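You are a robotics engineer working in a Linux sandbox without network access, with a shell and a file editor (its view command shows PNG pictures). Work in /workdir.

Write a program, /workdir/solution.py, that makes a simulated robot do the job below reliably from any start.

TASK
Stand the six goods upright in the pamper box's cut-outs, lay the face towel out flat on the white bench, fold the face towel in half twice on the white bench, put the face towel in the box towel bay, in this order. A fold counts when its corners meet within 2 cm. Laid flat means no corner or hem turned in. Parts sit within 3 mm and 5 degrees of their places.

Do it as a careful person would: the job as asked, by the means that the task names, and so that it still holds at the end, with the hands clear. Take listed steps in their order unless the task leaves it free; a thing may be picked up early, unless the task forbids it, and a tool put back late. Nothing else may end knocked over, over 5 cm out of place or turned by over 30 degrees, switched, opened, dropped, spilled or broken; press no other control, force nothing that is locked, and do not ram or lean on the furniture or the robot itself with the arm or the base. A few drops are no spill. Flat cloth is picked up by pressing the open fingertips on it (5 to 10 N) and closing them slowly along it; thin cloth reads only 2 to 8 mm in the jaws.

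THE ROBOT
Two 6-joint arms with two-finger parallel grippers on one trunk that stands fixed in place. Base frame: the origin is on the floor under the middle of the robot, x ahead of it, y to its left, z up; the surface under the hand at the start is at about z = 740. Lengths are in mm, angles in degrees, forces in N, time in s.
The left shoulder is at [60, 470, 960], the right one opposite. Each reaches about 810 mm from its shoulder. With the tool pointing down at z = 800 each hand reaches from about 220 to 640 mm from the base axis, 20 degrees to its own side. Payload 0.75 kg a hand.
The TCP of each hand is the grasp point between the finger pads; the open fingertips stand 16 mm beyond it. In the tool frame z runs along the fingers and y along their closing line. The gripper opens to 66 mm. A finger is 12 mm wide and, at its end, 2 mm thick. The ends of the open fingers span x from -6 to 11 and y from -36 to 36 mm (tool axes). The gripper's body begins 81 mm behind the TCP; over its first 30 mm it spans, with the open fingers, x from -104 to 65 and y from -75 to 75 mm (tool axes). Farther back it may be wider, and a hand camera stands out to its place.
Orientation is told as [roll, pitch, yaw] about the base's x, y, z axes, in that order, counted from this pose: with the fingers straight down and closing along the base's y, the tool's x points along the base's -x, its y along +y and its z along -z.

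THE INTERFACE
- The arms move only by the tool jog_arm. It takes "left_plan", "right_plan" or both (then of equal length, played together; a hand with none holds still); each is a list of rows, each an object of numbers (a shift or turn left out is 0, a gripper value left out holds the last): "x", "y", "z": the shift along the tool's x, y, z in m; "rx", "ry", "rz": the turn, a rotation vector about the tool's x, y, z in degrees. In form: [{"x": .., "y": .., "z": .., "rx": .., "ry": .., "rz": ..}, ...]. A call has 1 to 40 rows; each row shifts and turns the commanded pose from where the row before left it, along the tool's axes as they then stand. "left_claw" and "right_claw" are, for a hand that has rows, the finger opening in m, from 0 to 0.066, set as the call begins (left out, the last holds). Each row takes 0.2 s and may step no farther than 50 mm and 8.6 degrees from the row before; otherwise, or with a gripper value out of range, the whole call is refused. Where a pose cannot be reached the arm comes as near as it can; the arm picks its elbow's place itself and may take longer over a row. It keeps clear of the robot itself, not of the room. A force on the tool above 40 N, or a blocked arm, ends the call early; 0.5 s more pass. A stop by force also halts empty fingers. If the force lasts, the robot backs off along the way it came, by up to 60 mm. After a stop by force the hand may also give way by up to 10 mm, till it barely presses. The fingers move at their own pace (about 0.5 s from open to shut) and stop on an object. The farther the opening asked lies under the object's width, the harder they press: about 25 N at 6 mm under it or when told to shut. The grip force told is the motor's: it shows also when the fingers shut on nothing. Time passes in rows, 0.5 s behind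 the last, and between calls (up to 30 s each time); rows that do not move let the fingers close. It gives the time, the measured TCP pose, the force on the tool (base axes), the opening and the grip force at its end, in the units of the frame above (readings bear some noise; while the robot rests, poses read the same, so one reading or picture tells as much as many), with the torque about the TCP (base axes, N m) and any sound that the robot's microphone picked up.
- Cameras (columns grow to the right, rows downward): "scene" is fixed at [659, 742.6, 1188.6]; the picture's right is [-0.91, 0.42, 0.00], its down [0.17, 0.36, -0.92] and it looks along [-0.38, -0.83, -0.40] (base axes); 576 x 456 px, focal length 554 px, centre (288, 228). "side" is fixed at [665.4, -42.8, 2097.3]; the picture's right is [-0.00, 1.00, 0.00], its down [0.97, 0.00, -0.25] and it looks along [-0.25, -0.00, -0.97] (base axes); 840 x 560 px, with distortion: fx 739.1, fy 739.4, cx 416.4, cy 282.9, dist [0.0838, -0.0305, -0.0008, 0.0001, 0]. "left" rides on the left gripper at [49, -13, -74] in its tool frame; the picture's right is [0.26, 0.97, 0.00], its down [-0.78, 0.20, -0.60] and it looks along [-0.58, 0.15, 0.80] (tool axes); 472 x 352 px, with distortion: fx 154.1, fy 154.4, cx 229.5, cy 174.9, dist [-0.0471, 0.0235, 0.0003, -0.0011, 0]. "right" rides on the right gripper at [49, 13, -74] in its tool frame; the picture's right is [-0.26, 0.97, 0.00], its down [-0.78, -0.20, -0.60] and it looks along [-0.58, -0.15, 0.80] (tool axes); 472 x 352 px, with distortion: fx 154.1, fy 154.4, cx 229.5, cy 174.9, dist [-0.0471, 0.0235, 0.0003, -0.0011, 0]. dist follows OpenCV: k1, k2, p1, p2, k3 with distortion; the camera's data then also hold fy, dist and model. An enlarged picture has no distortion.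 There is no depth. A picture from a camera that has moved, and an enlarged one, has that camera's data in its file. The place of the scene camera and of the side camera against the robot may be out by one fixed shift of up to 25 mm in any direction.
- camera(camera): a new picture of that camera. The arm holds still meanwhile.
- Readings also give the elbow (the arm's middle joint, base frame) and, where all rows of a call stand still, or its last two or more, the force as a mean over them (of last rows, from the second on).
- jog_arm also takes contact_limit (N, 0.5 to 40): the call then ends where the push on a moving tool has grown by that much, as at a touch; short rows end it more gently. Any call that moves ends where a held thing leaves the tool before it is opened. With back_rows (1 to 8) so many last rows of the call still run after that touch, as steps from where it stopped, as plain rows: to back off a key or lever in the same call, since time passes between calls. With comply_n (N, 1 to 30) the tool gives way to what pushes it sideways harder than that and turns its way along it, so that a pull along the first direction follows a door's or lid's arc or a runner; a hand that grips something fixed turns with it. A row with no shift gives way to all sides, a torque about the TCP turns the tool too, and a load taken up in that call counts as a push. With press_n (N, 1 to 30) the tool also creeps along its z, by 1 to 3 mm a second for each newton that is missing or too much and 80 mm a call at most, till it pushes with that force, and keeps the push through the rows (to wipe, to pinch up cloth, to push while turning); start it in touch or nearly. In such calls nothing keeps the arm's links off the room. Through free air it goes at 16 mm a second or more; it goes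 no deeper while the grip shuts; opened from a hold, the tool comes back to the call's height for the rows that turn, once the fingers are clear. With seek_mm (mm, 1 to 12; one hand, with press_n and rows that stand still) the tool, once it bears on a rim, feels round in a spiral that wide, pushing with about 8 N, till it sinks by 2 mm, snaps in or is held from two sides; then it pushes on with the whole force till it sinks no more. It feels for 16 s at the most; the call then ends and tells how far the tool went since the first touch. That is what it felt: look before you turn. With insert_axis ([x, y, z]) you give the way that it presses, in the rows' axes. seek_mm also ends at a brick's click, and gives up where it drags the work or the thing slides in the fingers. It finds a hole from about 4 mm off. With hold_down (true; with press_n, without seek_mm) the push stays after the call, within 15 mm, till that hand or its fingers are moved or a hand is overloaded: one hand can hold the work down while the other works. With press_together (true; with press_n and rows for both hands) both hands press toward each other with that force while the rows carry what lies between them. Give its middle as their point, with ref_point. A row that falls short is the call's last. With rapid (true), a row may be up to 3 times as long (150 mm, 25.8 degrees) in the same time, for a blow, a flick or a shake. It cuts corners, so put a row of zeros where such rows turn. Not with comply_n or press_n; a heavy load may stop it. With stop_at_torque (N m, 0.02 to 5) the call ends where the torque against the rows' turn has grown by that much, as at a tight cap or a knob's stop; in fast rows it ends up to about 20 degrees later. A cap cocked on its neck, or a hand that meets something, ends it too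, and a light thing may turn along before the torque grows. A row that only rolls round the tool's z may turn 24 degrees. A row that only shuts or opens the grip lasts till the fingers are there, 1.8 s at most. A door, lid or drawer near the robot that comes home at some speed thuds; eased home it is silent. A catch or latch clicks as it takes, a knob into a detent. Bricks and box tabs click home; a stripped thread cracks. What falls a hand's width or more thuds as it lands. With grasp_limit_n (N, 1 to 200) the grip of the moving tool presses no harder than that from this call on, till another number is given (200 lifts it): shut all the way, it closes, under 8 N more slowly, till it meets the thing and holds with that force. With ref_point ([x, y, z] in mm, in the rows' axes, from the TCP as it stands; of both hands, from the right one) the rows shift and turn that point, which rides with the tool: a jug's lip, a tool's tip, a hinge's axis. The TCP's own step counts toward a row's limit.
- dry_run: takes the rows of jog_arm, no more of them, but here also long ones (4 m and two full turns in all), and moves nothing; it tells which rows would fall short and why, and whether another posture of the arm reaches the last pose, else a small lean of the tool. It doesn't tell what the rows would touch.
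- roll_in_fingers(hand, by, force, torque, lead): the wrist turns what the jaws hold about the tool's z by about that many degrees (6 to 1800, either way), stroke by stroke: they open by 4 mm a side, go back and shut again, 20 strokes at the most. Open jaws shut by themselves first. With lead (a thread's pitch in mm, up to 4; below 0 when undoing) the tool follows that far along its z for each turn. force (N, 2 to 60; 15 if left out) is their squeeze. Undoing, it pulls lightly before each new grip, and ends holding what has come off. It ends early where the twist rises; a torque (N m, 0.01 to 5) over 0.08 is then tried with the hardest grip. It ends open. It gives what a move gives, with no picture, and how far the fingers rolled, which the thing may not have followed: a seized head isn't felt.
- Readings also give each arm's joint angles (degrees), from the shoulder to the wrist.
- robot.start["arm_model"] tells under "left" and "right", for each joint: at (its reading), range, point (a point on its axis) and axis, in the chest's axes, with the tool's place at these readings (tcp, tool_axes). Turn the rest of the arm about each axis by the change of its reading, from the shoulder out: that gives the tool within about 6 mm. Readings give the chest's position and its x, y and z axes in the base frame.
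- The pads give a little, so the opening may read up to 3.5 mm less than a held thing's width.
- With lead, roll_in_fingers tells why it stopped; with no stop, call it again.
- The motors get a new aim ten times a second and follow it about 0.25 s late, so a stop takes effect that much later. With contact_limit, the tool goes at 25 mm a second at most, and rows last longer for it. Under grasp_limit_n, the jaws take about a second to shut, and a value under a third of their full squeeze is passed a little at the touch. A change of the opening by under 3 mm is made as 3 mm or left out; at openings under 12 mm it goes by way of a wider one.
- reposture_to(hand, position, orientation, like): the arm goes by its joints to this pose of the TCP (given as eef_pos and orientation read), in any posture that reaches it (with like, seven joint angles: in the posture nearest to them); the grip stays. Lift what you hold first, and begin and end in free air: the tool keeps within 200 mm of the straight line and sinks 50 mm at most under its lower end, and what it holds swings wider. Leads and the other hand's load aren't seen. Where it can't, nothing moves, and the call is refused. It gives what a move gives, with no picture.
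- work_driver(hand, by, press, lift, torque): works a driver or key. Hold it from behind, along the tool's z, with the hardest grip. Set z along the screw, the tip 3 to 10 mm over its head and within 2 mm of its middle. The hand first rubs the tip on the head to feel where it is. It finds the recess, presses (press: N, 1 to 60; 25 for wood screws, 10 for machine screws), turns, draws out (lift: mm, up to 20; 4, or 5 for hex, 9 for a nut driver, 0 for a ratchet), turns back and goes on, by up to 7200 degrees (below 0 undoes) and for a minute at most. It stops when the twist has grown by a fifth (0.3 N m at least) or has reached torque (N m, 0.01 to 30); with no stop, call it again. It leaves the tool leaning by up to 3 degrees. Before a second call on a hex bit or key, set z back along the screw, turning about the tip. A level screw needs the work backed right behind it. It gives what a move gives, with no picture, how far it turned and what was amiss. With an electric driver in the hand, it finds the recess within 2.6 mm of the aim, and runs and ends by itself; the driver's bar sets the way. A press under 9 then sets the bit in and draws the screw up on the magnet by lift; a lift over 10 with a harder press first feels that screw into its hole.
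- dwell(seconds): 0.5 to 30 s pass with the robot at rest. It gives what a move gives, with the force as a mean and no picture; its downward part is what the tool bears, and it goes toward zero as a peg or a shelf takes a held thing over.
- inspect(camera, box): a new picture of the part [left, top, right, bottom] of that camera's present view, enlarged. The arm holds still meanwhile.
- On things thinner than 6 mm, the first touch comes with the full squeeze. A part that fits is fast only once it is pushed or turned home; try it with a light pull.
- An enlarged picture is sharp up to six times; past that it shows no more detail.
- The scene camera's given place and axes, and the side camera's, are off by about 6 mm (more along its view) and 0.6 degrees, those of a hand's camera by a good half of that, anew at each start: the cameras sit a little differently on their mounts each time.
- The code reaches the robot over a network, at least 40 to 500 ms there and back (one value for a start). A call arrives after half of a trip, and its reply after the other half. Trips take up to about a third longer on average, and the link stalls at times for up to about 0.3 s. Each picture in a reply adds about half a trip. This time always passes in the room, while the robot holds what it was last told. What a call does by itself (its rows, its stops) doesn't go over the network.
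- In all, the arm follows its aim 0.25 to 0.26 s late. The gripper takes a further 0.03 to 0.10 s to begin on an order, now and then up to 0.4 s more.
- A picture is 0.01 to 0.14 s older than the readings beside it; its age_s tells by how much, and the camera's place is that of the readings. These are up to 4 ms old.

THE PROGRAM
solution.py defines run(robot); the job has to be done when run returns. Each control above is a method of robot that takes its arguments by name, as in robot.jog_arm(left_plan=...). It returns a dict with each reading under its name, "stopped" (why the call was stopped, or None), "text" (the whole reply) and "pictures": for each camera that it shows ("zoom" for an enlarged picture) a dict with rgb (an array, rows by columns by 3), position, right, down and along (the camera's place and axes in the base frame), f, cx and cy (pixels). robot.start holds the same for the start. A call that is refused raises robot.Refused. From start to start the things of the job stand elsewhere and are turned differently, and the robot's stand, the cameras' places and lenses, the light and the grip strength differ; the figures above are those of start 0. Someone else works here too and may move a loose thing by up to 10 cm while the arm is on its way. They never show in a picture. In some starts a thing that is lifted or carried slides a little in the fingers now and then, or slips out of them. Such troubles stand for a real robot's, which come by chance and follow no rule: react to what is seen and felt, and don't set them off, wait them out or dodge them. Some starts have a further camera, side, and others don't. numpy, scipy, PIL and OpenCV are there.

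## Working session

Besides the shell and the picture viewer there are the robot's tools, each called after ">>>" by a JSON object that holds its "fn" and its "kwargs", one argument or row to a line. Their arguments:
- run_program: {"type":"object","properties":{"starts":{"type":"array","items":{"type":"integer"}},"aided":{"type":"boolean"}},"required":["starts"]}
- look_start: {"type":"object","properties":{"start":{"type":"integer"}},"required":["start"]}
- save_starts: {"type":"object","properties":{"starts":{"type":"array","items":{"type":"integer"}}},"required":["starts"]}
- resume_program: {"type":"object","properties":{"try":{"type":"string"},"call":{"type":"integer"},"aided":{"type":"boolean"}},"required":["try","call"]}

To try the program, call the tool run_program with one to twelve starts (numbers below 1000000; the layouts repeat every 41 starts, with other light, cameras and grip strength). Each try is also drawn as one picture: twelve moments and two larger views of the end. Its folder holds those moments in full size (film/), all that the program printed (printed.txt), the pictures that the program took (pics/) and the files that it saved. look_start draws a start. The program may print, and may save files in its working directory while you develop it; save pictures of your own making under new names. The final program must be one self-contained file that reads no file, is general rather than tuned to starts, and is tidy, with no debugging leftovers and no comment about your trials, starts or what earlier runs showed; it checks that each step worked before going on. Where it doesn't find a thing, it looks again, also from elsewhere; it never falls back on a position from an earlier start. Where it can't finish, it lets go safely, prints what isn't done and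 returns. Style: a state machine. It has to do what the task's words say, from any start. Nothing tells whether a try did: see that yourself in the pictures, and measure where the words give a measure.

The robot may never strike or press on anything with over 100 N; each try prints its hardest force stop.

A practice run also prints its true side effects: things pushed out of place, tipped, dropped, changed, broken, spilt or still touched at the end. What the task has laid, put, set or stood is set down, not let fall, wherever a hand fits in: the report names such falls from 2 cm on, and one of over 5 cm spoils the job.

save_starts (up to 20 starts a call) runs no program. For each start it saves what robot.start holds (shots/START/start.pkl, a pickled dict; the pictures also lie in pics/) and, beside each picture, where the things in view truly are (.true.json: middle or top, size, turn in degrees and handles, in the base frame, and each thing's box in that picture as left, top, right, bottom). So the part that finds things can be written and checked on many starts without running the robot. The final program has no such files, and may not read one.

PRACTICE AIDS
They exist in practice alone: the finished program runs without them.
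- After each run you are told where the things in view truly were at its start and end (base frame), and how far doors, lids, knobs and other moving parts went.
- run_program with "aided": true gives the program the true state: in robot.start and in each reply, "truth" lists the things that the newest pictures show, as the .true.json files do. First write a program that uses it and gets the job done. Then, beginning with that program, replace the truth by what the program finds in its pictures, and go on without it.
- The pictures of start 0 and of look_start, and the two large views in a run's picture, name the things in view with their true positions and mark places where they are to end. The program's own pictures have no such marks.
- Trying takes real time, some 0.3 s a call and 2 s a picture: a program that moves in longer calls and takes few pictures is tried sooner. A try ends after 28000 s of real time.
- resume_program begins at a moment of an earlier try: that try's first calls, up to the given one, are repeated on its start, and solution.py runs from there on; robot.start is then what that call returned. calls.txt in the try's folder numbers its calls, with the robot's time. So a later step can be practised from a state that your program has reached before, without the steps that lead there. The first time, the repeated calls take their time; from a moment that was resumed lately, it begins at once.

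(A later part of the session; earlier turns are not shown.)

```bash
cd /workdir && cat src/70_goods.py src/90_job.py
```

```text
# ------------------------------------------------------------------ the goods

HIGH = 900.0
CLEAR = 0.32


def resting(arm):
    return tool([300, 430 * arm.side, 1020], 0)


class Packing:
    """The states that put the goods into the box. Each gives the next state."""

    def obstacles(self, but=None):
        goods = {**self.loose, **{good: self.box @ good.seat for good in self.seated}}
        return [(BOX, self.box)] + [(good, T) for good, T in goods.items() if good is not but]

    def rest(self, *arms):
        """Lift the hands away to their own sides."""
        places = {arm: resting(arm) for arm in arms or self.rig.arms}
        away = {arm: T for arm, T in places.items() if abs(difference(arm.goal, T)).max() > 10}
        if away:
            self.rig.travel(away, HIGH + 20, 40)

    def view_of(self, arm, spot, height, aside=0.0, tilt=0.0):
        """A pose from which the hand's camera sees a spot of the bench clear of the fingers."""
        facing = arm.bearing(spot) + aside
        tilts = sorted(range(-15, 50, 5), key=lambda other: abs(other - tilt))
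        back = toward(facing) * (height - BENCH)
        poses = [tool(at_height(spot, height) - back * np.tan(np.radians(t)), facing, t) for t in tilts]
        return max(poses, key=lambda T: min(arm.ease(T), 8))

    def views_of(self, points, count, height, arms=None):
        """Look at the points from so many places, with one hand after the other."""
        plans, views = vantages(arms or self.rig.arms, points, count, height), []
        for arm in sorted(self.rig.arms, key=lambda arm: arm.side * arm.goal[1, 3]):
            for T in sorted((T for chosen, T in plans if chosen is arm), key=lambda T: arm.joints(T)[5]):
                self.rest(*[other for other in self.rig.arms if other is not arm])
                self.rig.travel({arm: T}, HIGH - 40, 40, {arm: 66})
                views.append(self.rig.look(arm, points))
        return views

    def calibrate(self):
        """Find the cameras on their mounts and the joints' offsets, by looking at the fingers and the box."""
        rig = self.rig
        rig.resync(*rig.arms)
        rig.travel({arm: tool([330, 360 * arm.side, 1030], 0) for arm in rig.arms}, HIGH, claws=dict.fromkeys(rig.arms, 66))
        views = {arm: [rig.look(arm)] for arm in rig.arms}
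        guess = None
        for x, y, facing in ((350, -250, 50), (420, -150, 10), (300, -100, 30), (480, -250, 60)):
            rig.travel({rig.right: tool([x, y, 1030], facing, 15)}, HIGH)
            view = rig.look(rig.right)
            views[rig.right].append(view)
            sighted = (sight_box(view, T, 3.5) for T in box_guesses(views[rig.right]))
            guess = next((upright(at_height(T[:3, 3], BENCH), yaw_of(T)) for T in sighted if T is not None), None)
            if guess is not None:
                break
        if guess is None:
            raise Trouble("the box is not to be seen")
        sightings = []
        for arm in (rig.right, rig.left):
            spot = apply(guess, [0, 45, 0])
            for height, aside, tilt in ((1000, 0, 0), (930, 50, 10), (900, 0, 35), (930, -50, 10), (1060, -20, 30), (960, 25, 20)):
                rig.travel({arm: self.view_of(arm, spot, height, aside * -arm.side, tilt)}, HIGH)
                views[arm].append(rig.look(arm))
            self.rest(arm)
            if fit_camera(arm, views[arm]) < 0.5:
                raise Trouble("the fingers are not to be seen")
            sighted = [(view, sight_box(view, guess, 3.5)) for view in views[arm][-6:]]
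            found = [(view, inverse(view.eye) @ T) for view, T in sighted if T is not None]
            if len(found) < 4:
                raise Trouble("the box was not seen often enough")
            sightings += found
        self.box, misses = fit_joints(sightings, guess)
        log("calib", len(sightings), abs(misses).max(1), rig.left.offsets, rig.right.offsets)
        if np.percentile(abs(misses).max(1), 80) > 8:
            raise Trouble("the views of the box disagree")
        rig.resync(*rig.arms)
        self.home = self.box
        for arm in rig.arms:
            views[arm][0].locate()
        self.front = min(front_edge([views[arm][0] for arm in rig.arms]), footprint(self.box)[:, 0].min())
        log("front", self.front)
        return self.survey

    def see_box(self, view, others=()):
        """Bring the box's pose up to date from a view; gives it as this view has it, or None."""
        others = [*others, *self.obstacles()[1:]]
        T, share, count = fit(BOX, self.box, [view], (6, 6, 1.5, 0.4, 0.4, 2), (8, 5, 3, 2, 2), others)
        log("box", difference(self.box, T), share, count)
        if share < 0.65 or count < 50:
            sighted = (sight_box(view, guess, 1.5, others) for guess in [self.box, *box_guesses([view])])
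            T = next((T for T in sighted if T is not None and lean_of(T) < 3), None)
            if T is None:
                return None
        self.box = upright(at_height(T[:3, 3], BENCH), yaw_of(T))
        return T

    def find_box(self):
        """Look for the box from above: where it was last, then all over the right hand's part of the bench."""
        arm = self.rig.right
        self.rest(self.rig.left)
        for spot in [self.box[:3, 3], *([x, y, BENCH] for x, y in product((400, 560), (-100, -400, 100)))]:
            self.rig.travel({arm: self.view_of(arm, spot, 1000)}, HIGH + 20)
            if self.see_box(self.rig.look(arm)) is not None:
                return
        raise Trouble("the box is not to be seen")

    def seek(self, good, views, in_box=False):
        """Find a good in the views and keep its pose; a doubtful find is looked at again from close by."""
        T, merit = find_good(good, views, self.box, self.obstacles(good), in_box)
        log("found", good.name, T, merit)
        if T is not None and (merit < 0.55 or lies(T)):
            close = self.views_of(self.around(good, T, 45), 2, 940, [self.rig.right])
            T, merit = find_good(good, views + close, self.box, self.obstacles(good), in_box)
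            if T is None:
                singly = (find_good(good, [view], self.box, self.obstacles(good), in_box) for view in close)
                T = next((T for T, merit in singly if merit > 0.6), None)
            log("again", good.name, T, merit)
        if T is not None:
            flipped = T @ pose(UP * good.height) @ about(0, 180)
            ways = [T, flipped] if lies(T) and len(good.solids) == 1 else [T]
            self.loose[good] = min(ways, key=lambda T: np.linalg.norm(T[:3, 3] - self.taken_at))

    def survey(self):
        """Find the box and all goods that are not in their cut-outs, looking farther afield if need be."""
        arm, views = self.rig.right, []
        self.look_again, self.loose = self.survey, {}
        self.find_box()
        rounds = [[(430, -180, 30, 10), (480, -420, 0, 10), (250, -420, 0, 0), (250, -200, 20, 0)],
                  [(590, -170, 25, 30), (600, -400, 0, 25), (480, -600, -15, 10), (260, -600, -20, 0)],
                  [(400, 0, 50, 15), (280, -40, 40, 0), (500, 30, 45, 35), (330, 140, 60, 30)], []]
        for stops in rounds:
            for x, y, facing, tilt in stops:
                self.rig.travel({arm: tool([x, y, 1010], facing, tilt)}, HIGH, claws={arm: 66})
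                views.append(self.rig.look(arm))
            if not stops:
                views = self.views_of(footprint(self.box) + UP * 20, 3, 980, [arm])
            for good in GOODS[::-1]:
                if good not in self.seated and good not in self.loose:
                    self.seek(good, views, not stops)
            if len(self.loose) + len(self.seated) == len(GOODS):
                return self.choose
        raise Trouble("not all goods are to be seen")

    def nearer_place(self, goods):
        """Where the box can slide past these {good: pose} so that its empty cut-outs are in easy reach."""
        arm, best = self.rig.right, (np.inf, self.box)
        seats = np.array([good.seat[:3, 3] for good in GOODS if good not in self.seated])
        for x, y in product(range(-180, 21, 20), range(-240, 1, 20)):
            end = shifted(self.box, [x, y, 0])
            holes = apply(end, seats)
            far = np.maximum([arm.distance(hole) - 600 for hole in holes], 0)
            cost = (far ** 2).mean() / 10 + np.hypot(x, y) / 4
            steady = holes[:, 0].min() > self.front + 10 and footprint(end)[:, 0].min() > max(200, self.front - 70)
            if cost < best[0] and (steady or x == y == 0) and slide_is_free(self.box, end, goods):
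                if x == y == 0 or wall_grasp(arm, self.box, end, [*goods.items()])[1] is not None:
                    best = (cost, end)
        return best

    def free_spots(self, good):
        """Places on the bench, in easy reach and away from all else, to stand a good on."""
        spots = [[x, y, BENCH] for x in range(340, 541, 50) for y in range(-540, -200, 40)]
        things = self.obstacles(good)
        rooms = [min(clearance(np.array([spot]) + UP * 15, things), 90) - 0.1 * (spot[1] + 540) for spot in spots]
        return [pose(spots[k]) for k in np.argsort(rooms)[::-1][:2]]

    def choose(self):
        """Take the next good, low ones first; before that bring the box within reach."""
        arm = self.rig.right
        waiting = [good for good in GOODS if good in self.loose]
        if not waiting:
            self.check_seats(self.seated)
            return self.return_box if self.stowed else self.park_box
        good = waiting[0]
        far = arm.distance(apply(self.box, good.seat[:3, 3]))
        if far > 645:
            end = self.nearer_place(self.loose)[1]
            if arm.distance(apply(end, good.seat[:3, 3])) < far - 25:
                self.box_target = end
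                return self.shift_box
        if far > 690:
            without = {good: self.nearer_place({g: T for g, T in self.loose.items() if g is not good})[0] for good in waiting}
            good = min(without, key=without.get)
            far = arm.distance(apply(self.box, good.seat[:3, 3]))
        self.good, self.to_box = good, far <= 690
        return self.pick

    def plan_carry(self):
        """Plan the way into the cut-out or, where one grasp won't do for that, to a free spot. Tells if there is one."""
        arm, good = self.rig.right, self.good
        start, obstacles, spots = self.loose[good], self.obstacles(good), self.free_spots(good)
        plan = best_carry(arm, good, start, [self.box @ good.seat], obstacles) if self.to_box else (np.inf,)
        if plan[0] > (40 if good in self.restood else 28):
            self.to_box = False
            plan = best_carry(arm, good, start, spots, obstacles)
        if plan[1] is None and lies(start):
            middle = floor_at(self.box, apply(start, UP * good.height / 2))
            turns = [about(2, arm.bearing(spot[:3, 3]) - heading(start[:3, 2])) for spot in spots]
            plan = best_carry(arm, good, start, [S @ R @ shifted(start, -middle) for S, R in zip(spots, turns)], obstacles)
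        if plan[1] is not None:
            log("plan", good.name, self.to_box, plan[0], plan[1].tilt, plan[1].width)
            _, self.grasp, self.loose[good], self.target = plan
        return plan[1] is not None

    def make_room(self):
        """Move what hems a good in: the nearest other good or the box."""
        arm, good = self.rig.right, self.good
        middle = apply(self.loose[good], UP * good.height / 2)
        gaps = [(clearance(middle[None], [thing]), thing[0]) for thing in self.obstacles(good)]
        gap, thing = min((entry for entry in gaps if entry[1] not in self.seated), key=first)
        if gap < 110 and thing is BOX:
            ends = [shifted(self.box, 70 * toward(angle)) for angle in range(0, 360, 30)]
            ends = [T for T in ends if footprint(T)[:, 0].min() > max(200, self.front - 70) and slide_is_free(self.box, T, self.loose)]
            ends = [T for T in ends if clearance(middle[None], [(BOX, T)]) > gap + 30 and T[1, 3] < self.home[1, 3] + 10]
            self.slide_box(sorted(ends, key=lambda T: arm.distance(T[:3, 3])))
            return self.pick
        if gap < 110:
            self.good, self.to_box = thing, False
            if self.plan_carry():
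                return self.pick
        raise Trouble(f"there is no way to take the {good.name}")

    def shift_box(self):
        self.slide_box([self.box_target])
        return self.choose

    def slide_box(self, ends):
        """Hold the box by a long wall and slide it to the first of these poses to which the hand can bring it."""
        rig, arm = self.rig, self.rig.right
        goods = self.obstacles()[1:]
        for _ in range(4):
            before = self.box
            holds = ((end, wall_grasp(arm, before, end, goods)[1]) for end in ends)
            end, hold = next((pair for pair in holds if pair[1] is not None), (None, None))
            if hold is None:
                raise Trouble("there is no way to hold the box")
            rig.travel({arm: shifted(before @ hold, UP * 75)}, HIGH, claws={arm: 40})
            seen = self.see_box(rig.look(arm))
            if seen is None:
                self.find_box()
            elif np.linalg.norm(seen[:3, 3] - before[:3, 3]) < 10:
                break
        else:
            raise Trouble("the box does not stay where it is")
        hand = seen @ hold
        rig.move({arm: [shifted(hand, UP * 22)]}, 18, {arm: WALL_OPENING})
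        arm.learn(0.6)
        rig.move({arm: [hand]}, 8)
        rig.grip({arm: 0})
        log("wall", difference(hand, arm.now), arm.opening)
        if not 1.5 < arm.opening < 8:
            raise Trouble("the fingers missed the box's wall")
        held = inverse(arm.now) @ seen
        try:
            rig.move({arm: [shifted(end @ inverse(held), UP * 2)]}, 14)
        finally:
            self.box = upright(at_height((arm.now @ held)[:3, 3], BENCH), yaw_of(arm.now @ held))
        log("slid", end, self.box)
        rig.grip({arm: WALL_OPENING})
        rig.shift(arm, UP * 80)
        if self.see_box(rig.look(arm)) is None:
            self.find_box()
        log("slid to", self.box)
        if np.linalg.norm(self.box[:3, 3] - end[:3, 3]) > 25:
            raise Trouble("the box did not come along")

    def around(self, good, T, margin):
        """Corners of the space that a good takes at pose T, with a margin."""
        side = 2 * (good.radius + margin)
        return apply(T, np.vstack([level(oblong(side, side), z) for z in (-margin, good.height + margin)]))

    def headroom(self, a, b, but=None):
        """The top of what stands near the way from a to b."""
        way = np.linspace(a[:2], b[:2], 30)
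        tops = [apply(T, UP * good.height)[2] for good, T in self.obstacles(but)[1:]
                if np.linalg.norm(way - T[:2, 3], axis=1).min() < 95]
        return max([BENCH + WALL_TOP + 2, *tops])

    def pick(self):
        """Look at the good from close by, take it and lift it."""
        rig, arm, good = self.rig, self.rig.right, self.good
        for _ in range(3):
            if not self.plan_carry():
                return self.make_room
            start = self.loose[good]
            hand = start @ self.grasp.pose
            top = self.headroom(start[:3, 3], start[:3, 3])
            rig.travel({arm: shifted(hand, UP * (top + 42 - hand[2, 3]))}, HIGH, claws={arm: 66})
            view = rig.look(arm, self.around(good, start, 14))
            guesses = [upright(start[:3, 3], yaw) @ pose(axes=start[:3, :3]) for yaw in (0, -8, 8)]
            seen, share = settle(good, guesses, [view], 10, self.obstacles(good))
            log("close", good.name, difference(start, seen), share)
            if share < CLEAR:
                raise Trouble(f"the {good.name} is not where it was")
            self.loose[good] = seen
            if self.grasp.cost(arm, seen, self.obstacles(good)) < np.inf:
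                break
        else:
            raise Trouble(f"the {good.name} could not be made out")
        rig.move({arm: [shifted(seen @ self.grasp.pose, UP * (good.height - good.grip + 18))]}, 14, {arm: self.grasp.opening})
        arm.learn(0.6)
        seen, share = settle(good, [seen], [rig.look(arm, self.around(good, seen, 10))], 4, self.obstacles(good))
        log("last", difference(self.loose[good], seen), share)
        if share < CLEAR - 0.04:
            raise Trouble(f"the {good.name} is no longer where it was")
        hand = seen @ self.grasp.pose
        rig.move({arm: [shifted(hand, UP * (good.height - good.grip + 10)), hand]}, 6)
        rig.correct([arm], 3)
        log("at grasp", difference(hand, arm.now))
        rig.grip({arm: 0})
        log("gripped", arm.opening, self.grasp.width)
        if not -5 < arm.opening - self.grasp.width < 2:
            raise Trouble(f"the fingers missed the {good.name}")
        slip = difference(arm.now, hand)
        self.held = pose(slip[:3] * [1, 0, 1]) @ inverse(self.grasp.pose)
        self.taken_at = self.loose.pop(good)[:3, 3]
        return self.insert if self.to_box else self.set_down

    def carry(self, T):
        """Carry the held good, low over what is in the way, to pose T."""
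        arm = self.rig.right
        foot = self.headroom((arm.now @ self.held)[:3, 3], T[:3, 3]) + 22
        hand = T @ inverse(self.held)
        self.rig.travel({arm: hand}, foot + hand[2, 3] - T[2, 3], 20)

    def see_held(self):
        """Bring up to date how the good sits in the fingers."""
        arm, good = self.rig.right, self.good
        if arm.opening < self.grasp.width - 8:
            raise Trouble(f"the {good.name} slipped out of the fingers")
        view = self.rig.look(arm, self.around(good, arm.now @ self.held, 10))
        log("held", good.name, difference(self.held, in_fingers(good, self.held, view)))
        self.held = in_fingers(good, self.held, view)

    def insert(self):
        """Dip the held good's foot into its cut-out, slide it to the wall, set it upright and lower it."""
        rig, arm, good = self.rig, self.rig.right, self.good
        depth = INSERT_TOP - HOLE_FLOOR
        seat = inverse(self.box) @ self.target
        for attempt in range(6):
            before = self.box
            if self.grasp.cost(arm, before @ seat, self.obstacles()[1:]) == np.inf:
                raise Trouble(f"the cut-out for the {good.name} is out of reach")
            self.carry(shifted(before @ seat, UP * (depth + 22)))
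            self.see_held()
            box = self.see_box(rig.look(arm), [(good, arm.now @ self.held)])
            if box is None:
                self.find_box()
            if box is None or np.linalg.norm(apply(box, seat[:3, 3]) - apply(before, seat[:3, 3])) > 20:
                continue
            mouth = upright(apply(box @ seat, UP * depth), yaw_of(box @ seat))
            entry, way = tilted_entry(arm, good, mouth, self.held, self.obstacles())
            back = inverse(self.held)
            for height in (12, 6):
                rig.move({arm: [shifted(entry, UP * height - 3 * way) @ back]}, 6)
                log("hover", difference(arm.goal @ self.held, arm.now @ self.held))
                arm.learn(0.5)
            rig.move({arm: [shifted(entry, -UP * 3 - 3 * way) @ back]}, 3, press=0.3)
            log("dipped", difference(shifted(entry, -3 * way), arm.now @ self.held))
            rig.shift(arm, 7 * way, 2, press=0.3)
            log("wall", difference(entry, arm.now @ self.held))
            rig.move({arm: [shifted(mouth, -UP * 7 + 2 * way) @ back]}, 3, press=0.3)
            off = difference(mouth, arm.now @ self.held)
            log("upright", attempt, good.name, off)
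            if off[2] < -3.5:
                rig.move({arm: [upright(at_height((arm.now @ self.held)[:3, 3], mouth[2, 3] - depth), yaw_of(mouth)) @ back]}, 3, press=0.3)
                off = difference(mouth, arm.now @ self.held)
                log("bottom", good.name, off)
                if off[2] < 8 - depth:
                    break
            rig.move({arm: [shifted(arm.now, UP * (25 - off[2]))]}, 6)
        else:
            raise Trouble(f"the {good.name} does not go into its cut-out")
        rig.grip({arm: self.grasp.opening})
        rig.shift(arm, UP * 75, 14)
        self.seated.append(good)
        self.held = None
        self.check_seats([good])
        return self.choose

    def check_seats(self, goods):
        """See, from where the hand is or else from above, that these goods stand home in their cut-outs."""
        arm = self.rig.right

        def shows_home(good):
            T, share, count = fit(good, box @ good.seat, [view], (1, 1, 5, 1, 1, 1), others=self.obstacles(good))
            log("seated", good.name, difference(box @ good.seat, T), share, count)
            return share > 0.4 and count > 20 and difference(box @ good.seat, T)[2] < 6

        for aside in (0, 40, -40, 80, None):
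            view = self.rig.look(arm)
            box = self.see_box(view)
            goods = [good for good in goods if box is None or not shows_home(good)]
            if not goods:
                return
            if aside is not None:
                self.rig.travel({arm: self.view_of(arm, apply(self.box, [0, 70, 0]), 950, aside)}, HIGH, claws={arm: 66})
        if box is not None:
            self.seated = [good for good in self.seated if good not in goods]
        raise Trouble(f"the {goods[0].name} is not to be seen in its cut-out")

    def set_down(self):
        """Set the held good down on the bench."""
        rig, arm, good = self.rig, self.rig.right, self.good
        self.carry(shifted(self.target, UP * 25))
        self.see_held()
        hand = self.target @ inverse(self.held)
        rig.move({arm: [shifted(hand, UP * 9)]}, 6)
        arm.learn(0.6)
        rig.move({arm: [hand]}, 3, press=0.3)
        self.loose[good] = pose(at_height((arm.now @ self.held)[:3, 3], self.target[2, 3]), self.target[:3, :3])
        self.restood.add(good)
        self.held = None
        rig.grip({arm: self.grasp.opening})
        rig.shift(arm, UP * 75, 14)
        return self.finish if self.failure else self.choose

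    def put_back(self):
        """Lift the held good clear and choose a free spot for it."""
        arm = self.rig.right
        self.rig.shift(arm, UP * max(0, BENCH + 70 - (arm.now @ self.held)[2, 3]), 8)
        cost, self.target = self.grasp.easiest(arm, self.free_spots(self.good), self.obstacles())
        return self.set_down

    def park_box(self):
        """Slide the box to the right, so that both hands have room for the towel."""
        self.look_again = self.park_box
        arm, goods = self.rig.right, self.obstacles()[1:]
        self.find_box()
        places = [upright([x, -410, BENCH], yaw_of(self.box)) for x in np.arange(max(self.front + 140, 380), 600, 25)]
        places.sort(key=lambda T: min(wall_grasp(arm, self.box, T, goods)[0], 500) / 4 - stow_route(arm, T)[0])
        self.slide_box(places)
        self.rest(arm)
        return self.inspect_towel

    def return_box(self):
        """Slide the box back to where it stood."""
        self.look_again = self.return_box
        self.find_box()
        if np.linalg.norm(self.box[:3, 3] - self.home[:3, 3]) > 38:
            shifts = [size * toward(angle) for size in (0, 15, 30) for angle in (-135, -90, 180)]
            self.slide_box([shifted(self.home, shift) for shift in shifts[2:]])
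            return self.return_box
        return self.finish
# ------------------------------------------------------------------ the job


class Job(Packing, Folding):
    """The state machine: each state does one step, checks it and gives the next state."""

    def __init__(self, robot):
        self.rig = Rig(robot)
        self.look_again, self.failure = self.calibrate, None
        self.box = self.home = self.held = self.way_down = None
        self.loose, self.seated, self.restood, self.pinched = {}, [], set(), []
        self.towel_place, self.open_side, self.taken_at = np.array([400.0, 280.0, BENCH]), 0.0, UP
        self.troubles = self.steps = self.looks = self.dragged = self.ironed = self.folds = self.widest = self.patience = 0
        self.stowed = self.slipped = False

    def work(self, state):
        while state:
            log("==", state.__name__, _state(self, state))
            self.steps += 1
            try:
                state = state() if self.steps != 300 else self.give_up("the steps go round in circles")
            except (Trouble, self.rig.robot.Refused) as trouble:
                log("TROUBLE", trouble)
                self.troubles += 1
                state = self.recover if self.troubles < PAR["troubles"] else self.give_up(str(trouble))
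        self.report()

    def give_up(self, reason):
        """Leave the job: let go, bring the box back and lift the hands away, as far as that works."""
        if self.failure:
            return None
        self.failure, self.troubles = reason, PAR["troubles"] - 4
        self.look_again = self.finish if self.home is None or self.loose else self.return_box
        return self.recover

    def recover(self):
        """Set down what the hands still hold, lift them clear and look again."""
        rig = self.rig
        way, self.way_down = self.way_down, None
        if way:
            rig.move(way, 15)
        if self.held is not None and rig.right.opening > self.grasp.width - 8:
            return self.put_back
        self.held = None
        rig.grip({arm: min(66, arm.opening + 30) for arm in rig.arms})
        rig.move({arm: [shifted(arm.goal, UP * max(0, 900 - arm.goal[2, 3]))] for arm in rig.arms}, 14)
        rig.resync(*rig.arms)
        return self.look_again

    def finish(self):
        """See that the goods still stand in their cut-outs, and lift the hands away."""
        if not self.failure:
            self.look_again = self.survey
            self.check_seats(self.seated)
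        self.rest()
        return None

    def report(self):
        undone = [f"the {good.name} is not in its cut-out" for good in GOODS if good not in self.seated]
        undone += ["the towel is not folded twice"] * (self.folds < 2) + ["the towel is not in the bay"] * (not self.stowed)
        if self.failure:
            print(f"Stopped because {self.failure}.", "Not done: " + "; ".join(undone or ["tidying up"]) + ".")


def run(robot):
    job = Job(robot)
    log("start", _begin(job))
    job.work(job.calibrate)
```

```bash
cd /workdir && sed -n 150,236p src/80_towel.py; cat src/45_cloth.py
```

```text
        """Pinch up the cloth at {arm: pose}; with sweep the outer finger comes to the inner one, which holds the layers down."""
        def opened(T, share):
            outward = T[:3, 1] * np.sign(T[:3, 1] @ (T[:3, 3] - self.outline.middle))
            return shifted(T, (sweep * at_height(outward, 0) + UP * abs(outward[2])) * share * opening / 2)

        self.lower({arm: opened(T, 1) for arm, T in holds.items()}, opening, press)
        log("jaws", _jaws(holds))
        for share in PAR["steps"] if sweep else (0,):
            aims = {arm: [arm.command(opened(T, share), press - relief * (share > 0.5))] * 3 for arm, T in holds.items()}
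            with suppress(Stopped):
                self.rig.play(aims, dict.fromkeys(holds, opening * share))
            log("jaws", [arm.opening for arm in holds], *[_fmt(arm.tips - apply(T, FINGERTIPS)) for arm, T in holds.items()], _jaws(holds))
        log("pinched", [(arm.opening, arm.squeeze) for arm in holds], _tw())

    def check_hold(self, arms):
        if any(arm.opening < 1.5 for arm in arms):
            raise Trouble("the fingers have no hold of the towel")

    def let_go(self, arms, opening=66):
        self.way_down = None
        self.rig.grip(dict.fromkeys(arms, opening))
        self.rig.move({arm: backed_off(arm.goal) for arm in arms}, 14)
        self.rig.resync(*arms)

    def inspect_towel(self):
        """See how the towel lies and go on from there."""
        self.look_again = self.inspect_towel
        self.looks += 1
        if self.looks > PAR["looks"]:
            return self.give_up("the towel would not lie as it should")
        self.views = self.see_towel(2 if self.folds else 4)
        if self.folds == 2:
            return self.unfold if self.slipped or self.misshape(146, 146) > 30 else self.bring_quarter
        if self.folds == 1:
            return self.bring_half if self.misshape(SIDE, 146) < 25 else self.unfold
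        self.open_side = 0.0
        return self.bring_flat if self.misshape(SIDE, SIDE) < 30 else self.choose_tips

    def misshape(self, length, width):
        """How far the towel is from a smooth oblong; keeps its corners, the open side running from corner 1 to corner 2."""
        try:
            corners = self.outline.corners()
        except Trouble:
            return np.inf
        sides = (corners + np.roll(corners, -1, 0)) / 2 - corners.mean(0)
        self.corners = corners = np.roll(corners, 1 - np.argmax(unit(sides) @ toward(self.open_side) - np.linalg.norm(sides, axis=1) / 100), 0)
        self.sides = np.linalg.norm(corners - np.roll(corners, -1, 0), axis=1)
        gaps = np.linalg.norm(self.outline.points - corners[:, None], axis=2).min(1)
        log("shape", self.sides, gaps, self.outline.area / length / width, corners[:, :2], _tw())
        if gaps.max() > (30 if self.folds else 14) or self.outline.area < 0.85 * length * width:
            return np.inf
        log("creases", creases(self.views, corners, BENCH + 6 * 2 ** self.folds, 12 + 8 * self.folds))
        if creases(self.views, corners, BENCH + 6 * 2 ** self.folds, 12 + 8 * self.folds) > 50:
            return np.inf
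        self.open_side = heading(corners[2] - corners[1]) - 90
        return abs(self.sides - [width, length, width, length]).max()

    def choose_tips(self):
        """Choose two places that are likely the ends of one hem, and bring them within reach of both hands."""
        outline, middle = self.outline, self.outline.middle
        tips = sorted(find_tips(self.views, middle), key=lambda tip: -tip.merit)[:5]
        self.tips = tips = tips + [bulge for bulge in outline.bulges() if all(bulge.gap(tip) > 25 for tip in tips)]
        log("tips", *[_fmt([*tip.place[:2], tip.inward, tip.merit]) for tip in tips], _tw())
        pairs = [*combinations(tips, 2), *[(tip, outline.hem_end(tip, side)) for tip in tips for side in (1, -1) if tip.merit > 0.25]]
        pairs = [pair[::order] for pair in pairs for order in (1, -1) if 140 < pair[0].gap(pair[1]) < SIDE + 30]

        def worth(pair):
            tried = sum(tip.gap(other) < 20 for tip in pair for other in self.pinched)
            return sum(np.log(tip.merit) + np.linalg.norm(tip.place - middle) / 250 for tip in pair) - tried / 2

        best = (PAR["least"], None, None, None)
        for pair in sorted(pairs, key=worth, reverse=True):
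            cost, shift, angle = self.way_to_lifting(pair, worth(pair) - best[0])
            best = max(best, (worth(pair) - cost, pair, shift, angle), key=first)
        _, self.pair, shift, angle = best
        if outline.area > self.widest + 0.1 * SIDE ** 2:
            self.widest, self.patience = outline.area, 2
        if self.patience <= 0 or self.dragged > 3 or not self.pair:
            return self.unfold
        log("pair", self.pair[0].place, self.pair[1].place, [tip.merit for tip in self.pair], best[0], shift, angle)
        if shift is None:
            self.pinched += self.pair
            return self.spread
        share, ends = 50 / max(abs(angle), 50), outline.points[::20] - middle
        moves = apply(upright(shift, share * angle), ends) - ends
        self.dragged += 1
        self.drag(shift, share * angle, 0.7, ends[np.argmax(np.linalg.norm(moves, axis=1) + (moves * unit(ends)).sum(1) / 2)])
# ------------------------------------------------------------------ finding the towel

SIDE = 297.0


class Tip:
    """A sharp point of the towel's outline, with the heading that leads from it into the cloth."""

    def __init__(self, place, inward, merit):
        self.place, self.inward, self.merit = at_height(place, BENCH), inward, merit
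        self.spot = self.place + 20 * toward(inward) + UP * 2

    def gap(self, other):
        return np.linalg.norm(self.place - other.place)

    def moved(self, T):
        return Tip(apply(T, self.place), self.inward + yaw_of(T), self.merit)


class Outline:
    """The towel's outline at height z round a place, as far as all but a `doubting` share of the views agree on it.

    Its points run anticlockwise, 1 mm apart; `sure` tells which of them are edges of the cloth
    rather than of the views. What is darker than `darkest` does not count as cloth.
    """

    def __init__(self, views, place, reach, z=BENCH + 3, darkest=-9.0, doubting=0.0):
        chart = Chart(place[:2] - reach, place[:2] + reach, max(0.5, reach / 200))
        seen, doubts = np.zeros((2, *chart.spots.shape[:2]))
        for view in views:
            teal, shown = chart.paint(view, np.minimum(view.teal, (view.colours[..., 0] - darkest) / 4), z)
            seen += shown
            doubts += shown & (teal < 0)
        bare = doubts > doubting * seen
        loops = cv2.findContours(((seen > 0) & ~bare).astype(np.uint8), cv2.RETR_EXTERNAL, cv2.CHAIN_APPROX_NONE)[0]
        loop = max(loops, key=cv2.contourArea, default=np.zeros((1, 1, 2), np.int32))
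        self.area = cv2.contourArea(loop) * chart.cell ** 2
        if self.area < 400:
            raise Trouble("the towel is not to be seen")
        cells = loop[:, 0, ::-1]
        sure = cv2.dilate(bare.astype(np.uint8), np.ones((3, 3)))[cells[:, 0], cells[:, 1]]
        points = gaussian_filter1d(chart.low + chart.cell * cells, 1.5, axis=0, mode="wrap")
        along = np.concatenate([[0], np.linalg.norm(np.diff(points, axis=0), axis=1).cumsum()])
        steps = np.arange(0, along[-1], 1.0)
        self.points = np.transpose([np.interp(steps, along, values) for values in (*points.T, np.full(len(along), BENCH))])
        self.sure = np.interp(steps, along, sure) > 0.5
        moments = cv2.moments(self.points[:, :2].astype(np.float32))
        self.middle = np.array([moments["m10"], moments["m01"], BENCH * moments["m00"]]) / moments["m00"]

    def tips(self):
        """The places where two straight edges meet sharply at about a right angle."""
        def at(step):
            return np.roll(self.points, -step, 0)

        ahead, behind = unit(at(16) - at(4)), unit(at(-16) - at(-4))
        sine = np.cross(ahead, behind)[:, 2]
        angle = np.degrees(np.arctan2(sine, (ahead * behind).sum(1)))
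        meet = at(4) + ahead * (np.cross(at(-4) - at(4), behind)[:, 2] / np.maximum(sine, 0.1))[:, None]
        blunt = np.linalg.norm(meet - self.points, axis=1)
        bent = abs(np.cross(ahead, at(10) - at(4))[:, 2]) + abs(np.cross(behind, at(-10) - at(-4))[:, 2])
        merit = np.exp(-((angle - 90) / 35) ** 2 - (blunt / 4) ** 2 - (bent / 2) ** 2)
        merit *= minimum_filter1d(self.sure, 25, mode="wrap")
        peaks = np.flatnonzero((merit > 0.1) & (merit == maximum_filter1d(merit, 25, mode="wrap")))
        return [Tip(meet[k], heading(ahead[k] + behind[k]), merit[k]) for k in peaks]

    def bulges(self):
        """The places that stand out farthest from the middle, as tips of little merit."""
        far = np.linalg.norm(self.points - self.middle, axis=1)
        inward = np.roll(self.points, 30, 0) + np.roll(self.points, -30, 0) - 2 * self.points
        return [Tip(self.points[k], heading(inward[k]), 0.07) for k in np.flatnonzero(far == maximum_filter1d(far, 81, mode="wrap"))]

    def hem_end(self, tip, side):
        """Where the straight edge ends that leaves a tip anticlockwise (side 1) or clockwise (-1), as a tip."""
        nearest = np.linalg.norm(self.points - tip.place, axis=1).argmin()
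        run = np.roll(self.points, -nearest, 0)[::side] - tip.place
        bend = 1 + (unit(np.roll(run, 14, 0) - run) * unit(np.roll(run, -14, 0) - run)).sum(1)
        bow = np.tril(abs(unit(run) @ np.cross(UP, run).T)).max(1)
        k = 25 + np.argmax(((bend > 0.1) & (bend == maximum_filter1d(bend, 25)) | (bow > 22))[25:])
        back, on = unit(np.take(run, [k - 25, k + 25], 0, mode="wrap") - run[k])
        inward = heading(back) - side * min(np.degrees(np.arccos(back @ on)) / 2, 45)
        if abs(np.linalg.norm(run[k]) - SIDE) < 25:
            return Tip(tip.place + run[k], inward, 1.0)
        return Tip(tip.place + run[k - 10], inward, 0.4)

    def line(self, a, b, band):
        """The straight edge that runs within a band from a to b, as a point and a direction."""
        point, way, length = (a + b) / 2, unit(b - a), np.linalg.norm(b - a)
        points = self.points[self.sure & (abs((self.points - point) @ way) < length / 2)]
        for width in (band, max(band / 2, 2), max(band / 4, 2)):
            points = points[abs(np.cross(way, points - point)[:, 2]) < width]
            if len(points) < 0.3 * length:
                raise Trouble("an edge of the towel is not straight")
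            x, y, *point = cv2.fitLine(points[:, :2].astype(np.float32), cv2.DIST_HUBER, 1, 0.01, 0.01)[:, 0]
            point, way = at_height(point, BENCH), np.array([x, y, 0.0]) * np.sign(x * way[0] + y * way[1])
        return point, way

    def corners(self):
        """Where its four sides meet, anticlockwise from the near right one."""
        box = level(cv2.boxPoints(cv2.minAreaRect(self.points[:, :2].astype(np.float32))), BENCH)
        box = sorted(box, key=lambda corner: wrap(heading(corner - box.mean(0))))
        sides = [self.line(0.92 * a + 0.08 * b, 0.08 * a + 0.92 * b, 30) for a, b in zip(box, np.roll(box, -1, 0))]
        return np.array([crossing(sides[k - 1], sides[k]) for k in range(4)])


def crossing(one, other):
    (p, u), (q, v) = one, other
    return p + u * np.cross(q - p, v)[2] / np.cross(u, v)[2]


def creases(views, corners, z, margin):
    """The length of the edges that show on the towel's top at height z, farther than the margin from its sides."""
    chart = Chart(corners[:, :2].min(0), corners[:, :2].max(0), 1.0)
    inward = -side_normals(corners[:, :2])[:, :2]
    inside = (chart.spots @ inward.T - (corners[:, :2] * inward).sum(1)).min(-1) > margin
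    lengths = []
    for view in views:
        bright, shown = chart.paint(view, view.colours[..., 0], z)
        slope = np.hypot(*np.gradient(cv2.GaussianBlur(bright, (0, 0), 1.0)))
        step = slope - cv2.GaussianBlur(slope, (0, 0), 5)
        lengths.append(((step > 0.018) & inside & (cv2.erode(np.uint8(shown), np.ones((13, 13))) > 0)).sum() / 3)
    return np.median(lengths)


def find_tips(views, place):
    """The tips that lie on the bench: those that different views put at the same place."""
    found = [tip for view in views for tip in Outline([view], place, 260).tips()]
    tips = []
    for tip in sorted(found, key=lambda tip: -tip.merit):
        same = [other for other in found if other.gap(tip) < 7]
        if all(other.gap(tip) > 12 for other in tips):
            inward = heading(sum(other.merit * toward(other.inward) for other in same))
            tips.append(Tip(tip.place, inward, sum(other.merit for other in same) / len(views)))
    return tips
```

```bash
cd /workdir && cat src/10_arm.py src/50_rig.py; cat layres.py; cat exp/k2.py exp/r.py
```

```text
# ------------------------------------------------------------------ geometry

UP = np.array([0.0, 0.0, 1.0])
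FINGERTIPS = np.array([3.4, 0.0, 16.0])


class Trouble(Exception):
    """A step that did not work; the state machine decides how to go on."""


class Stopped(Trouble):
    """A move that the robot ended early."""


def first(entry):
    return entry[0]


def unit(v):
    return np.asarray(v, float) / (np.linalg.norm(v, axis=-1, keepdims=True) + 1e-12)


def wrap(angle, period=360.0):
    return (angle + period / 2) % period - period / 2


def heading(v):
    return float(np.degrees(np.arctan2(v[1], v[0])))


def toward(angle):
    return np.array([np.cos(np.radians(angle)), np.sin(np.radians(angle)), 0.0])


def at_height(p, z):
    return np.array([p[0], p[1], z], float)


def turn(vector):
    return Rotation.from_rotvec(vector, degrees=True).as_matrix()


def turn_vector(matrix):
    return Rotation.from_matrix(matrix).as_rotvec(degrees=True)


def pose(place=(0, 0, 0), axes=None):
    T = np.eye(4)
    T[:3, 3] = place
    if axes is not None:
        T[:3, :3] = axes
    return T


def about(axis, angle):
    """The pose that is turned about axis 0, 1 or 2."""
    c, s = np.cos(np.radians(angle)), np.sin(np.radians(angle))
    i, j = (axis + 1) % 3, (axis + 2) % 3
    T = np.eye(4)
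    T[i, i], T[i, j], T[j, i], T[j, j] = c, -s, s, c
    return T


def inverse(T):
    return pose(-T[:3, :3].T @ T[:3, 3], T[:3, :3].T)


def apply(T, points):
    return np.asarray(points, float) @ T[:3, :3].T + T[:3, 3]


def shifted(T, shift):
    return pose(T[:3, 3] + shift, T[:3, :3])


def nudge(change):
    """The pose made of a shift and a turn vector."""
    return pose(change[:3], turn(change[3:]))


def difference(A, B):
    """The shift and the turn vector that lead from A to B, in the axes of A."""
    change = inverse(A) @ B
    return np.concatenate([change[:3, 3], turn_vector(change[:3, :3])])


def upright(place, yaw):
    return pose(place) @ about(2, yaw)


def yaw_of(T):
    return heading(T[:2, 0])


def lean_of(T):
    return float(np.degrees(np.arccos(np.clip(T[2, 2], -1, 1))))


def lies(T):
    return lean_of(T) > 45


def blend(A, B, share):
    part = turn(turn_vector(B[:3, :3] @ A[:3, :3].T) * share)
    return pose(A[:3, 3] + share * (B[:3, 3] - A[:3, 3]), part @ A[:3, :3])


def tool(place, facing, tilt=0.0):
    """A tool pose whose camera looks along `facing`; with tilt the fingers point that way too."""
    return pose(place) @ about(2, facing) @ about(1, 180 - tilt)


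def tips_at(place, facing, lean=0.0, way=0.0):
    """The tool pose that has the fingertips at a place, leaning so that they point toward `way`."""
    return pose(place, turn(lean * toward(way - 90))) @ tool([0, 0, 0], facing) @ pose(-FINGERTIPS)


# ------------------------------------------------------------------ arms


def told_pose(picture):
    axes = Rotation.from_matrix(np.transpose([picture["right"], picture["down"], picture["along"]]))
    return pose(picture["position"], axes.as_matrix())


class Lens:
    """How points in a camera's frame map to its pixels."""

    def __init__(self, picture):
        self.size = np.array(np.shape(picture["rgb"])[1::-1])
        self.focal = np.array([picture["f"], picture.get("fy", picture["f"])])
        self.centre = np.array([picture["cx"], picture["cy"]])
        self.dist = np.array(picture.get("dist", np.zeros(5)), float)

    def project(self, points):
        x, y = np.moveaxis(points[..., :2] / np.maximum(points[..., 2:], 1e-3), -1, 0).clip(-9, 9)
        k1, k2, p1, p2, k3 = self.dist
        r2 = np.minimum(x * x + y * y, 4)
        scale = 1 + r2 * (k1 + r2 * (k2 + r2 * k3))
        bent = [x * scale + 2 * p1 * x * y + p2 * (r2 + 2 * x * x), y * scale + p1 * (r2 + 2 * y * y) + 2 * p2 * x * y]
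        return np.stack(bent, -1) * self.focal + self.centre

    def rays(self, pixels):
        flat = (np.reshape(pixels, (-1, 1, 2)) - self.centre) / self.focal
        straight = cv2.undistortPoints(flat, np.eye(3), self.dist)[:, 0]
        return unit(np.column_stack([straight, np.ones(len(straight))]))


class Arm:
    """Kinematics and state of one arm.

    The joints are: azimuth, lean of the upper arm, bend of the elbow, roll of the forearm, pitch
    and roll of the wrist. They truly stand `offsets` away from where the motors read them. `goal`
    is the true pose that is wanted and `aim` what the robot was told to get there.
    """

    def __init__(self, name, start):
        model = start["arm_model"][name]
        points = np.array(model["point"]) + start["chest position"]
        self.name = name
        self.side = 1 if name == "left" else -1
        self.shoulder = points[1]
        self.upper = np.linalg.norm(points[3] - points[1])
        self.fore = np.linalg.norm(points[5] - points[3])
        self.hand = np.linalg.norm(np.array(model["tcp"]) - model["point"][5])
        self.offsets = np.zeros(6)
        self.read(start)
        self.camera = self.camera_as_told = inverse(self.reading) @ told_pose(start["pictures"][name])
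        self.lens = Lens(start["pictures"][name])
        self.halt()
        used = [0, 1, 3, 4, 5, 6]
        zero = np.array(model["at"])[used] - self.joints(self.reading)
        zero[[0, 3, 5]] = 0
        self.limits = np.array(model["range"])[used] - zero[:, None]

    def read(self, reply):
        angles = Rotation.from_euler("xyz", reply[self.name + "_orientation"], degrees=True)
        self.reading = pose(reply[self.name + "_eef_pos"], angles.as_matrix()) @ about(1, 180)
        self.force = np.array(reply[self.name + "_contact_force"])
        self.opening = reply[self.name + "_gripper_width"]
        self.squeeze = reply[self.name + "_grip_force"]

    def forward(self, q):
        elbow = upright(self.shoulder, q[0]) @ about(1, q[1]) @ pose(UP * self.upper)
        wrist = elbow @ about(1, q[2]) @ pose(UP * self.fore)
        return wrist @ about(2, q[3]) @ about(1, q[4]) @ about(2, q[5]) @ pose(UP * self.hand)

    def wrist(self, T):
        return T[:3, 3] - self.hand * T[:3, 2] - self.shoulder

    def forearm(self, T):
        """Points from the wrist toward the elbow."""
        azimuth, lean = self.joints(T)[:2]
        elbow = apply(about(2, azimuth) @ about(1, lean), UP * self.upper)
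        return self.shoulder + np.linspace(self.wrist(T), elbow, 6)[:4]

    def joints(self, T):
        w = self.wrist(T)
        a, b, d = self.upper, self.fore, np.linalg.norm(w)
        bend = np.arccos(np.clip((d * d - a * a - b * b) / (2 * a * b), -1, 1))
        lean = np.arctan2(np.hypot(w[0], w[1]), w[2]) - np.arctan2(b * np.sin(bend), a + b * np.cos(bend))
        R = (about(2, heading(w)) @ about(1, np.degrees(lean + bend)))[:3, :3].T @ T[:3, :3]
        rest = np.arctan2(R[1, 2], R[0, 2]), np.arccos(np.clip(R[2, 2], -1, 1)), np.arctan2(R[2, 1], -R[2, 0])
        return np.array([heading(w), *np.degrees([lean, bend, *rest])])

    def ease(self, T):
        """Degrees by which the pose stays off joint limits, a straight elbow and a straight wrist."""
        q = self.joints(T) - self.offsets
        room = np.minimum(q - self.limits[:, 0], self.limits[:, 1] - q).min()
        beyond = max(0.0, np.linalg.norm(self.wrist(T)) - self.upper - self.fore)
        return min(room - 3, (q[2] - 18) / 2, q[4] - 15, 100 - abs(q[3])) - beyond

    def ease_along(self, poses):
        """The least ease of poses between which the wrist must not roll the long way round."""
        rolls = [self.joints(T)[5] for T in poses]
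        return min(100 - abs(np.diff(rolls)).max(initial=0), *map(self.ease, poses))

    def within_reach(self, T):
        """The pose, drawn toward the shoulder if the elbow would have to be straight."""
        w = self.wrist(T)
        most = np.sqrt(max((self.upper + self.fore - 6) ** 2 - w[2] ** 2, 1))
        return shifted(T, -toward(heading(w)) * max(0.0, np.hypot(w[0], w[1]) - most))

    def reaching(self, place, facing, least=0):
        """The pose with the fingertips at a place that leans outward no more than the reach demands."""
        tried = []
        for lean in range(least, 60, 5):
            T = tips_at(place, facing, lean, self.bearing(place))
            tried.append((self.ease(T), T))
            if tried[-1][0] > 4:
                break
        return max(tried, key=first)[1]

    def leg(self, A, B):
        """The way from A to B as a function of the share gone; wide turns go the way the joints can."""
        a, b = self.joints(A), self.joints(B)
        if abs(b[5] - a[5]) < 100:
            return lambda share: blend(A, B, share)
        return lambda share: pose(blend(A, B, share)[:3, 3], self.forward(a + share * (b - a))[:3, :3])

    def bearing(self, place):
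        return heading(np.asarray(place)[:2] - self.shoulder[:2])

    def distance(self, place):
        return float(np.linalg.norm(np.asarray(place)[:2] - self.shoulder[:2]))

    def truly(self, reading):
        return self.forward(self.joints(reading) + self.offsets)

    @property
    def now(self):
        return self.truly(self.reading)

    @property
    def tips(self):
        return apply(self.now, FINGERTIPS)

    def halt(self):
        self.aim, self.goal = self.reading, self.now
        self.trim, self.slack = np.zeros(6), np.zeros(6)

    def command(self, T, press=0.0):
        """The aim for the next goal: each joint is told to lead by what weight and friction take away."""
        q = self.joints(self.within_reach(T))
        lever = self.distance(T[:3, 3] - 100 * T[:3, 2]) / 1000
        lead = np.array([0.15, 0.26 - lever + press, -0.11, 0.2, 0.27, 0.22])
        play = np.array([0.28, 3.6 * lever - 0.13, 0.9, 0.36, 0.48, 0.45])
        self.slack = np.clip(self.slack + 5 * (q - self.joints(self.within_reach(self.goal))), -play, 0)
        self.goal = T
        return self.within_reach(self.forward(q - self.offsets + lead + self.slack + self.trim))

    def learn(self, gain=1.0):
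        """Make later aims allow for what the joints now lack, in free air."""
        lack = self.joints(self.within_reach(self.goal)) - self.joints(self.now)
        self.trim = (self.trim + gain * lack).clip(-1.2, 1.2)


def row(before, after):
    values = difference(before, after) / [1000, 1000, 1000, 1, 1, 1]
    return dict(zip(("x", "y", "z", "rx", "ry", "rz"), map(float, values)))

# ------------------------------------------------------------------ moving and looking


class Rig:
    """The robot's controls, in true poses."""

    def __init__(self, robot):
        self.robot = robot
        self.left, self.right = self.arms = [Arm(name, robot.start) for name in ("left", "right")]

    def take(self, reply):
        for arm in self.arms:
            arm.read(reply)
        return reply

    def play(self, paths, claws=None, **options):
        """Send {arm: aims}, all equally many."""
        aims = {arm: [arm.aim] for arm in paths}
        for step in zip(*paths.values()):
            parts = max(rows_for(aims[arm][-1], aim, 49, 8.4) for arm, aim in zip(paths, step))
            for arm, aim in zip(paths, step):
                aims[arm] += [blend(aims[arm][-1], aim, (k + 1) / parts) for k in range(parts)]
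        for begin in range(0, len(aims[arm]) - 1, 40):
            call = {arm.name + "_claw": float(np.clip(width, 0, 66)) / 1000 for arm, width in (claws or {}).items()}
            for arm in paths:
                part = aims[arm][begin:begin + 41]
                call[arm.name + "_plan"] = [row(*pair) for pair in zip(part, part[1:])]
                arm.aim = part[-1]
            reply = self.take(self.robot.jog_arm(**call, **options))
            if reply["stopped"] or "out of reach" in reply["text"]:
                for arm in paths:
                    arm.halt()
                raise Stopped(reply["stopped"] or "a pose is out of reach")

    def move(self, routes, speed=30.0, claws=None, press=0.0, **options):
        """Take each arm of {arm: true poses} along straight lines through its poses, leg by leg together.

        The speed is in mm a row. With `press` the shoulder leads downward by so many degrees more.
        """
        paths = {arm: [] for arm in routes}
        for ends in zip(*routes.values()):
            legs = {arm: arm.leg(arm.goal, end) for arm, end in zip(routes, ends)}
            count = max(rows_for(way(s), way(s + 0.2), speed / 5, 1.0) for way in legs.values() for s in (0, 0.4, 0.8))
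            steps = np.arange(1, count + 1) / count
            for arm, way in legs.items():
                paths[arm] += [arm.command(way(s), press) for s in steps - 0.08 * np.sin(2 * np.pi * steps)]
        self.play(paths, claws, **options)

    def travel(self, targets, height, speed=30.0, claws=None):
        """Go to {arm: true pose}, and sideways only at this height or above it."""
        routes = {}
        for arm, T in targets.items():
            routes[arm] = [shifted(end, UP * max(0.0, height - end[2, 3])) for end in (arm.goal, T)] + [T]
            arm.trim = np.zeros(6)
        self.move(routes, speed, claws)

    def shift(self, arm, by, speed=20.0, **options):
        self.move({arm: [shifted(arm.goal, by)]}, speed, **options)

    def grip(self, claws, **options):
        self.play({arm: [arm.aim] * 3 for arm in claws}, claws, **options)

    def correct(self, arms, tolerance, tries=2):
        """Work off what the soft joints leave between the goals and where the tools are."""
        for _ in range(tries):
            astray = [arm for arm in arms if np.linalg.norm(arm.goal[:3, 3] - arm.now[:3, 3]) > tolerance]
            if not astray:
                return
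            for arm in astray:
                arm.learn()
            self.play({arm: [arm.command(arm.goal)] for arm in astray})

    def resync(self, *arms):
        """Tell the arms, which are in free air, their aims anew."""
        for arm in arms:
            arm.halt()
            angles = Rotation.from_matrix((arm.aim @ about(1, -180))[:3, :3]).as_euler("xyz", degrees=True)
            self.take(self.robot.reposture_to(hand=arm.name, position=arm.aim[:3, 3].tolist(), orientation=angles.tolist()))

    def look(self, arm, at=None):
        """A picture of the hand's camera, enlarged round the points `at` if given."""
        if at is None:
            picture = self.robot.camera(camera=arm.name)["pictures"][arm.name]
        else:
            pixels = arm.lens.project(apply(inverse(arm.now @ arm.camera), at))
            size = arm.lens.size
            half = size * np.clip((np.ptp(pixels, axis=0) / size).max(), 0.2, 1) / 2
            middle = np.clip((pixels.min(0) + pixels.max(0)) / 2, half, size - half)
            box = [int(round(edge)) for edge in (*(middle - half), *(middle + half))]
            picture = self.robot.inspect(camera=arm.name, box=box)["pictures"]["zoom"]
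        arm.reading = told_pose(picture) @ inverse(arm.camera_as_told)
        return View(picture, arm)


def rows_for(A, B, shift, angle):
    """How many rows lead from A to B if each may shift and turn so far."""
    sizes = np.linalg.norm(difference(A, B).reshape(2, 3), axis=1)
    return max(1, int(np.ceil((sizes / [shift, angle]).max())))
import sys,glob,re,numpy as np,ast,cv2
def corners(l):
    m=re.search(r'T (\[\[.*\]\])',l);return np.array(ast.literal_eval(m[1].replace(' ',',')),float)
ims=[]
for a in sys.argv[1:]:
  res={1:[],-1:[]}
  for d in sorted(glob.glob(f'runs/{a}*')):
    L=open(d+'/log.txt').read().splitlines();st='';n=0;files=sorted(glob.glob(d+'/s*_laid.jpg'))
    for l in L:
        w=l.split()
        if w[2]=='==': st=w[3]
        if w[2]=='hang': H=corners(l)
        if w[2]=='lying': way=int(w[3])
        if w[2]=='laid':
            n+=1
            if st=='spread':
                z=np.sort(H[:,2]);top=H[np.argsort(H[:,2])[2:]]
                if z[2]>1035 and np.linalg.norm(top[0]-top[1])<315 and z[1]<850:
                    o=float(re.search(r'open (\S+)',l)[1]);res[way].append(o)
                    if o<.96 and a==sys.argv[-1]:
                        im=cv2.resize(cv2.imread(files[n-1]),(260,195),interpolation=cv2.INTER_AREA);cv2.putText(im,f'{d[14:]} {w[0]} w{way} {o}',(3,16),0,.5,(0,0,255),1);ims.append(im)
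  for k,v in res.items(): print(a,k,len(v),sorted(v))
ims=ims[:24]
while len(ims)%6: ims.append(ims[0]*0)
cv2.imwrite('dbg/a.png',np.vstack([np.hstack(ims[i:i+6]) for i in range(0,len(ims),6)]))
_K=[0]
def bring_flat(self):
    log('FLAT',self.looks,_tw());_K[0]+=1;self.looks=0;_V[0]+=1;_variant()
    if _CLK[1]>1450: raise _Until()
    rs=np.random.RandomState(_V[0]*7+_K[0])
    if _K[0]%2: self.tips=[Tip(c,heading(self.corners.mean(0)-c),rs.uniform(.5,1)) for c in self.corners]
    else: self.tips=[Tip(self.outline.middle+rs.uniform(-110,110,3),rs.uniform(0,360),1.0) for k in range(3)]
    return self.unfold
Folding.bring_flat=bring_flat
_st=_state
def _state(job,state):
    if _CLK[1]>1700 and state.__name__=='inspect_towel': raise _Until()
    return _st(job,state)
CAP=9999
_run=run
def run(robot):
    try: _run(robot)
    except _Until: pass
def run(robot):
    job,_=load_state(robot,RUN,CALL);_JOB[0]=job
    for k,v in dict(towel_place=np.array([400.0,280.0,BENCH]),open_side=0.,looks=0,ironed=0,folds=0,troubles=0,way_down=None,look_again=job.inspect_towel).items():
        if not hasattr(job,k): setattr(job,k,v)
    try: job.work(getattr(job,FROM or _))
    except _Until: pass
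```

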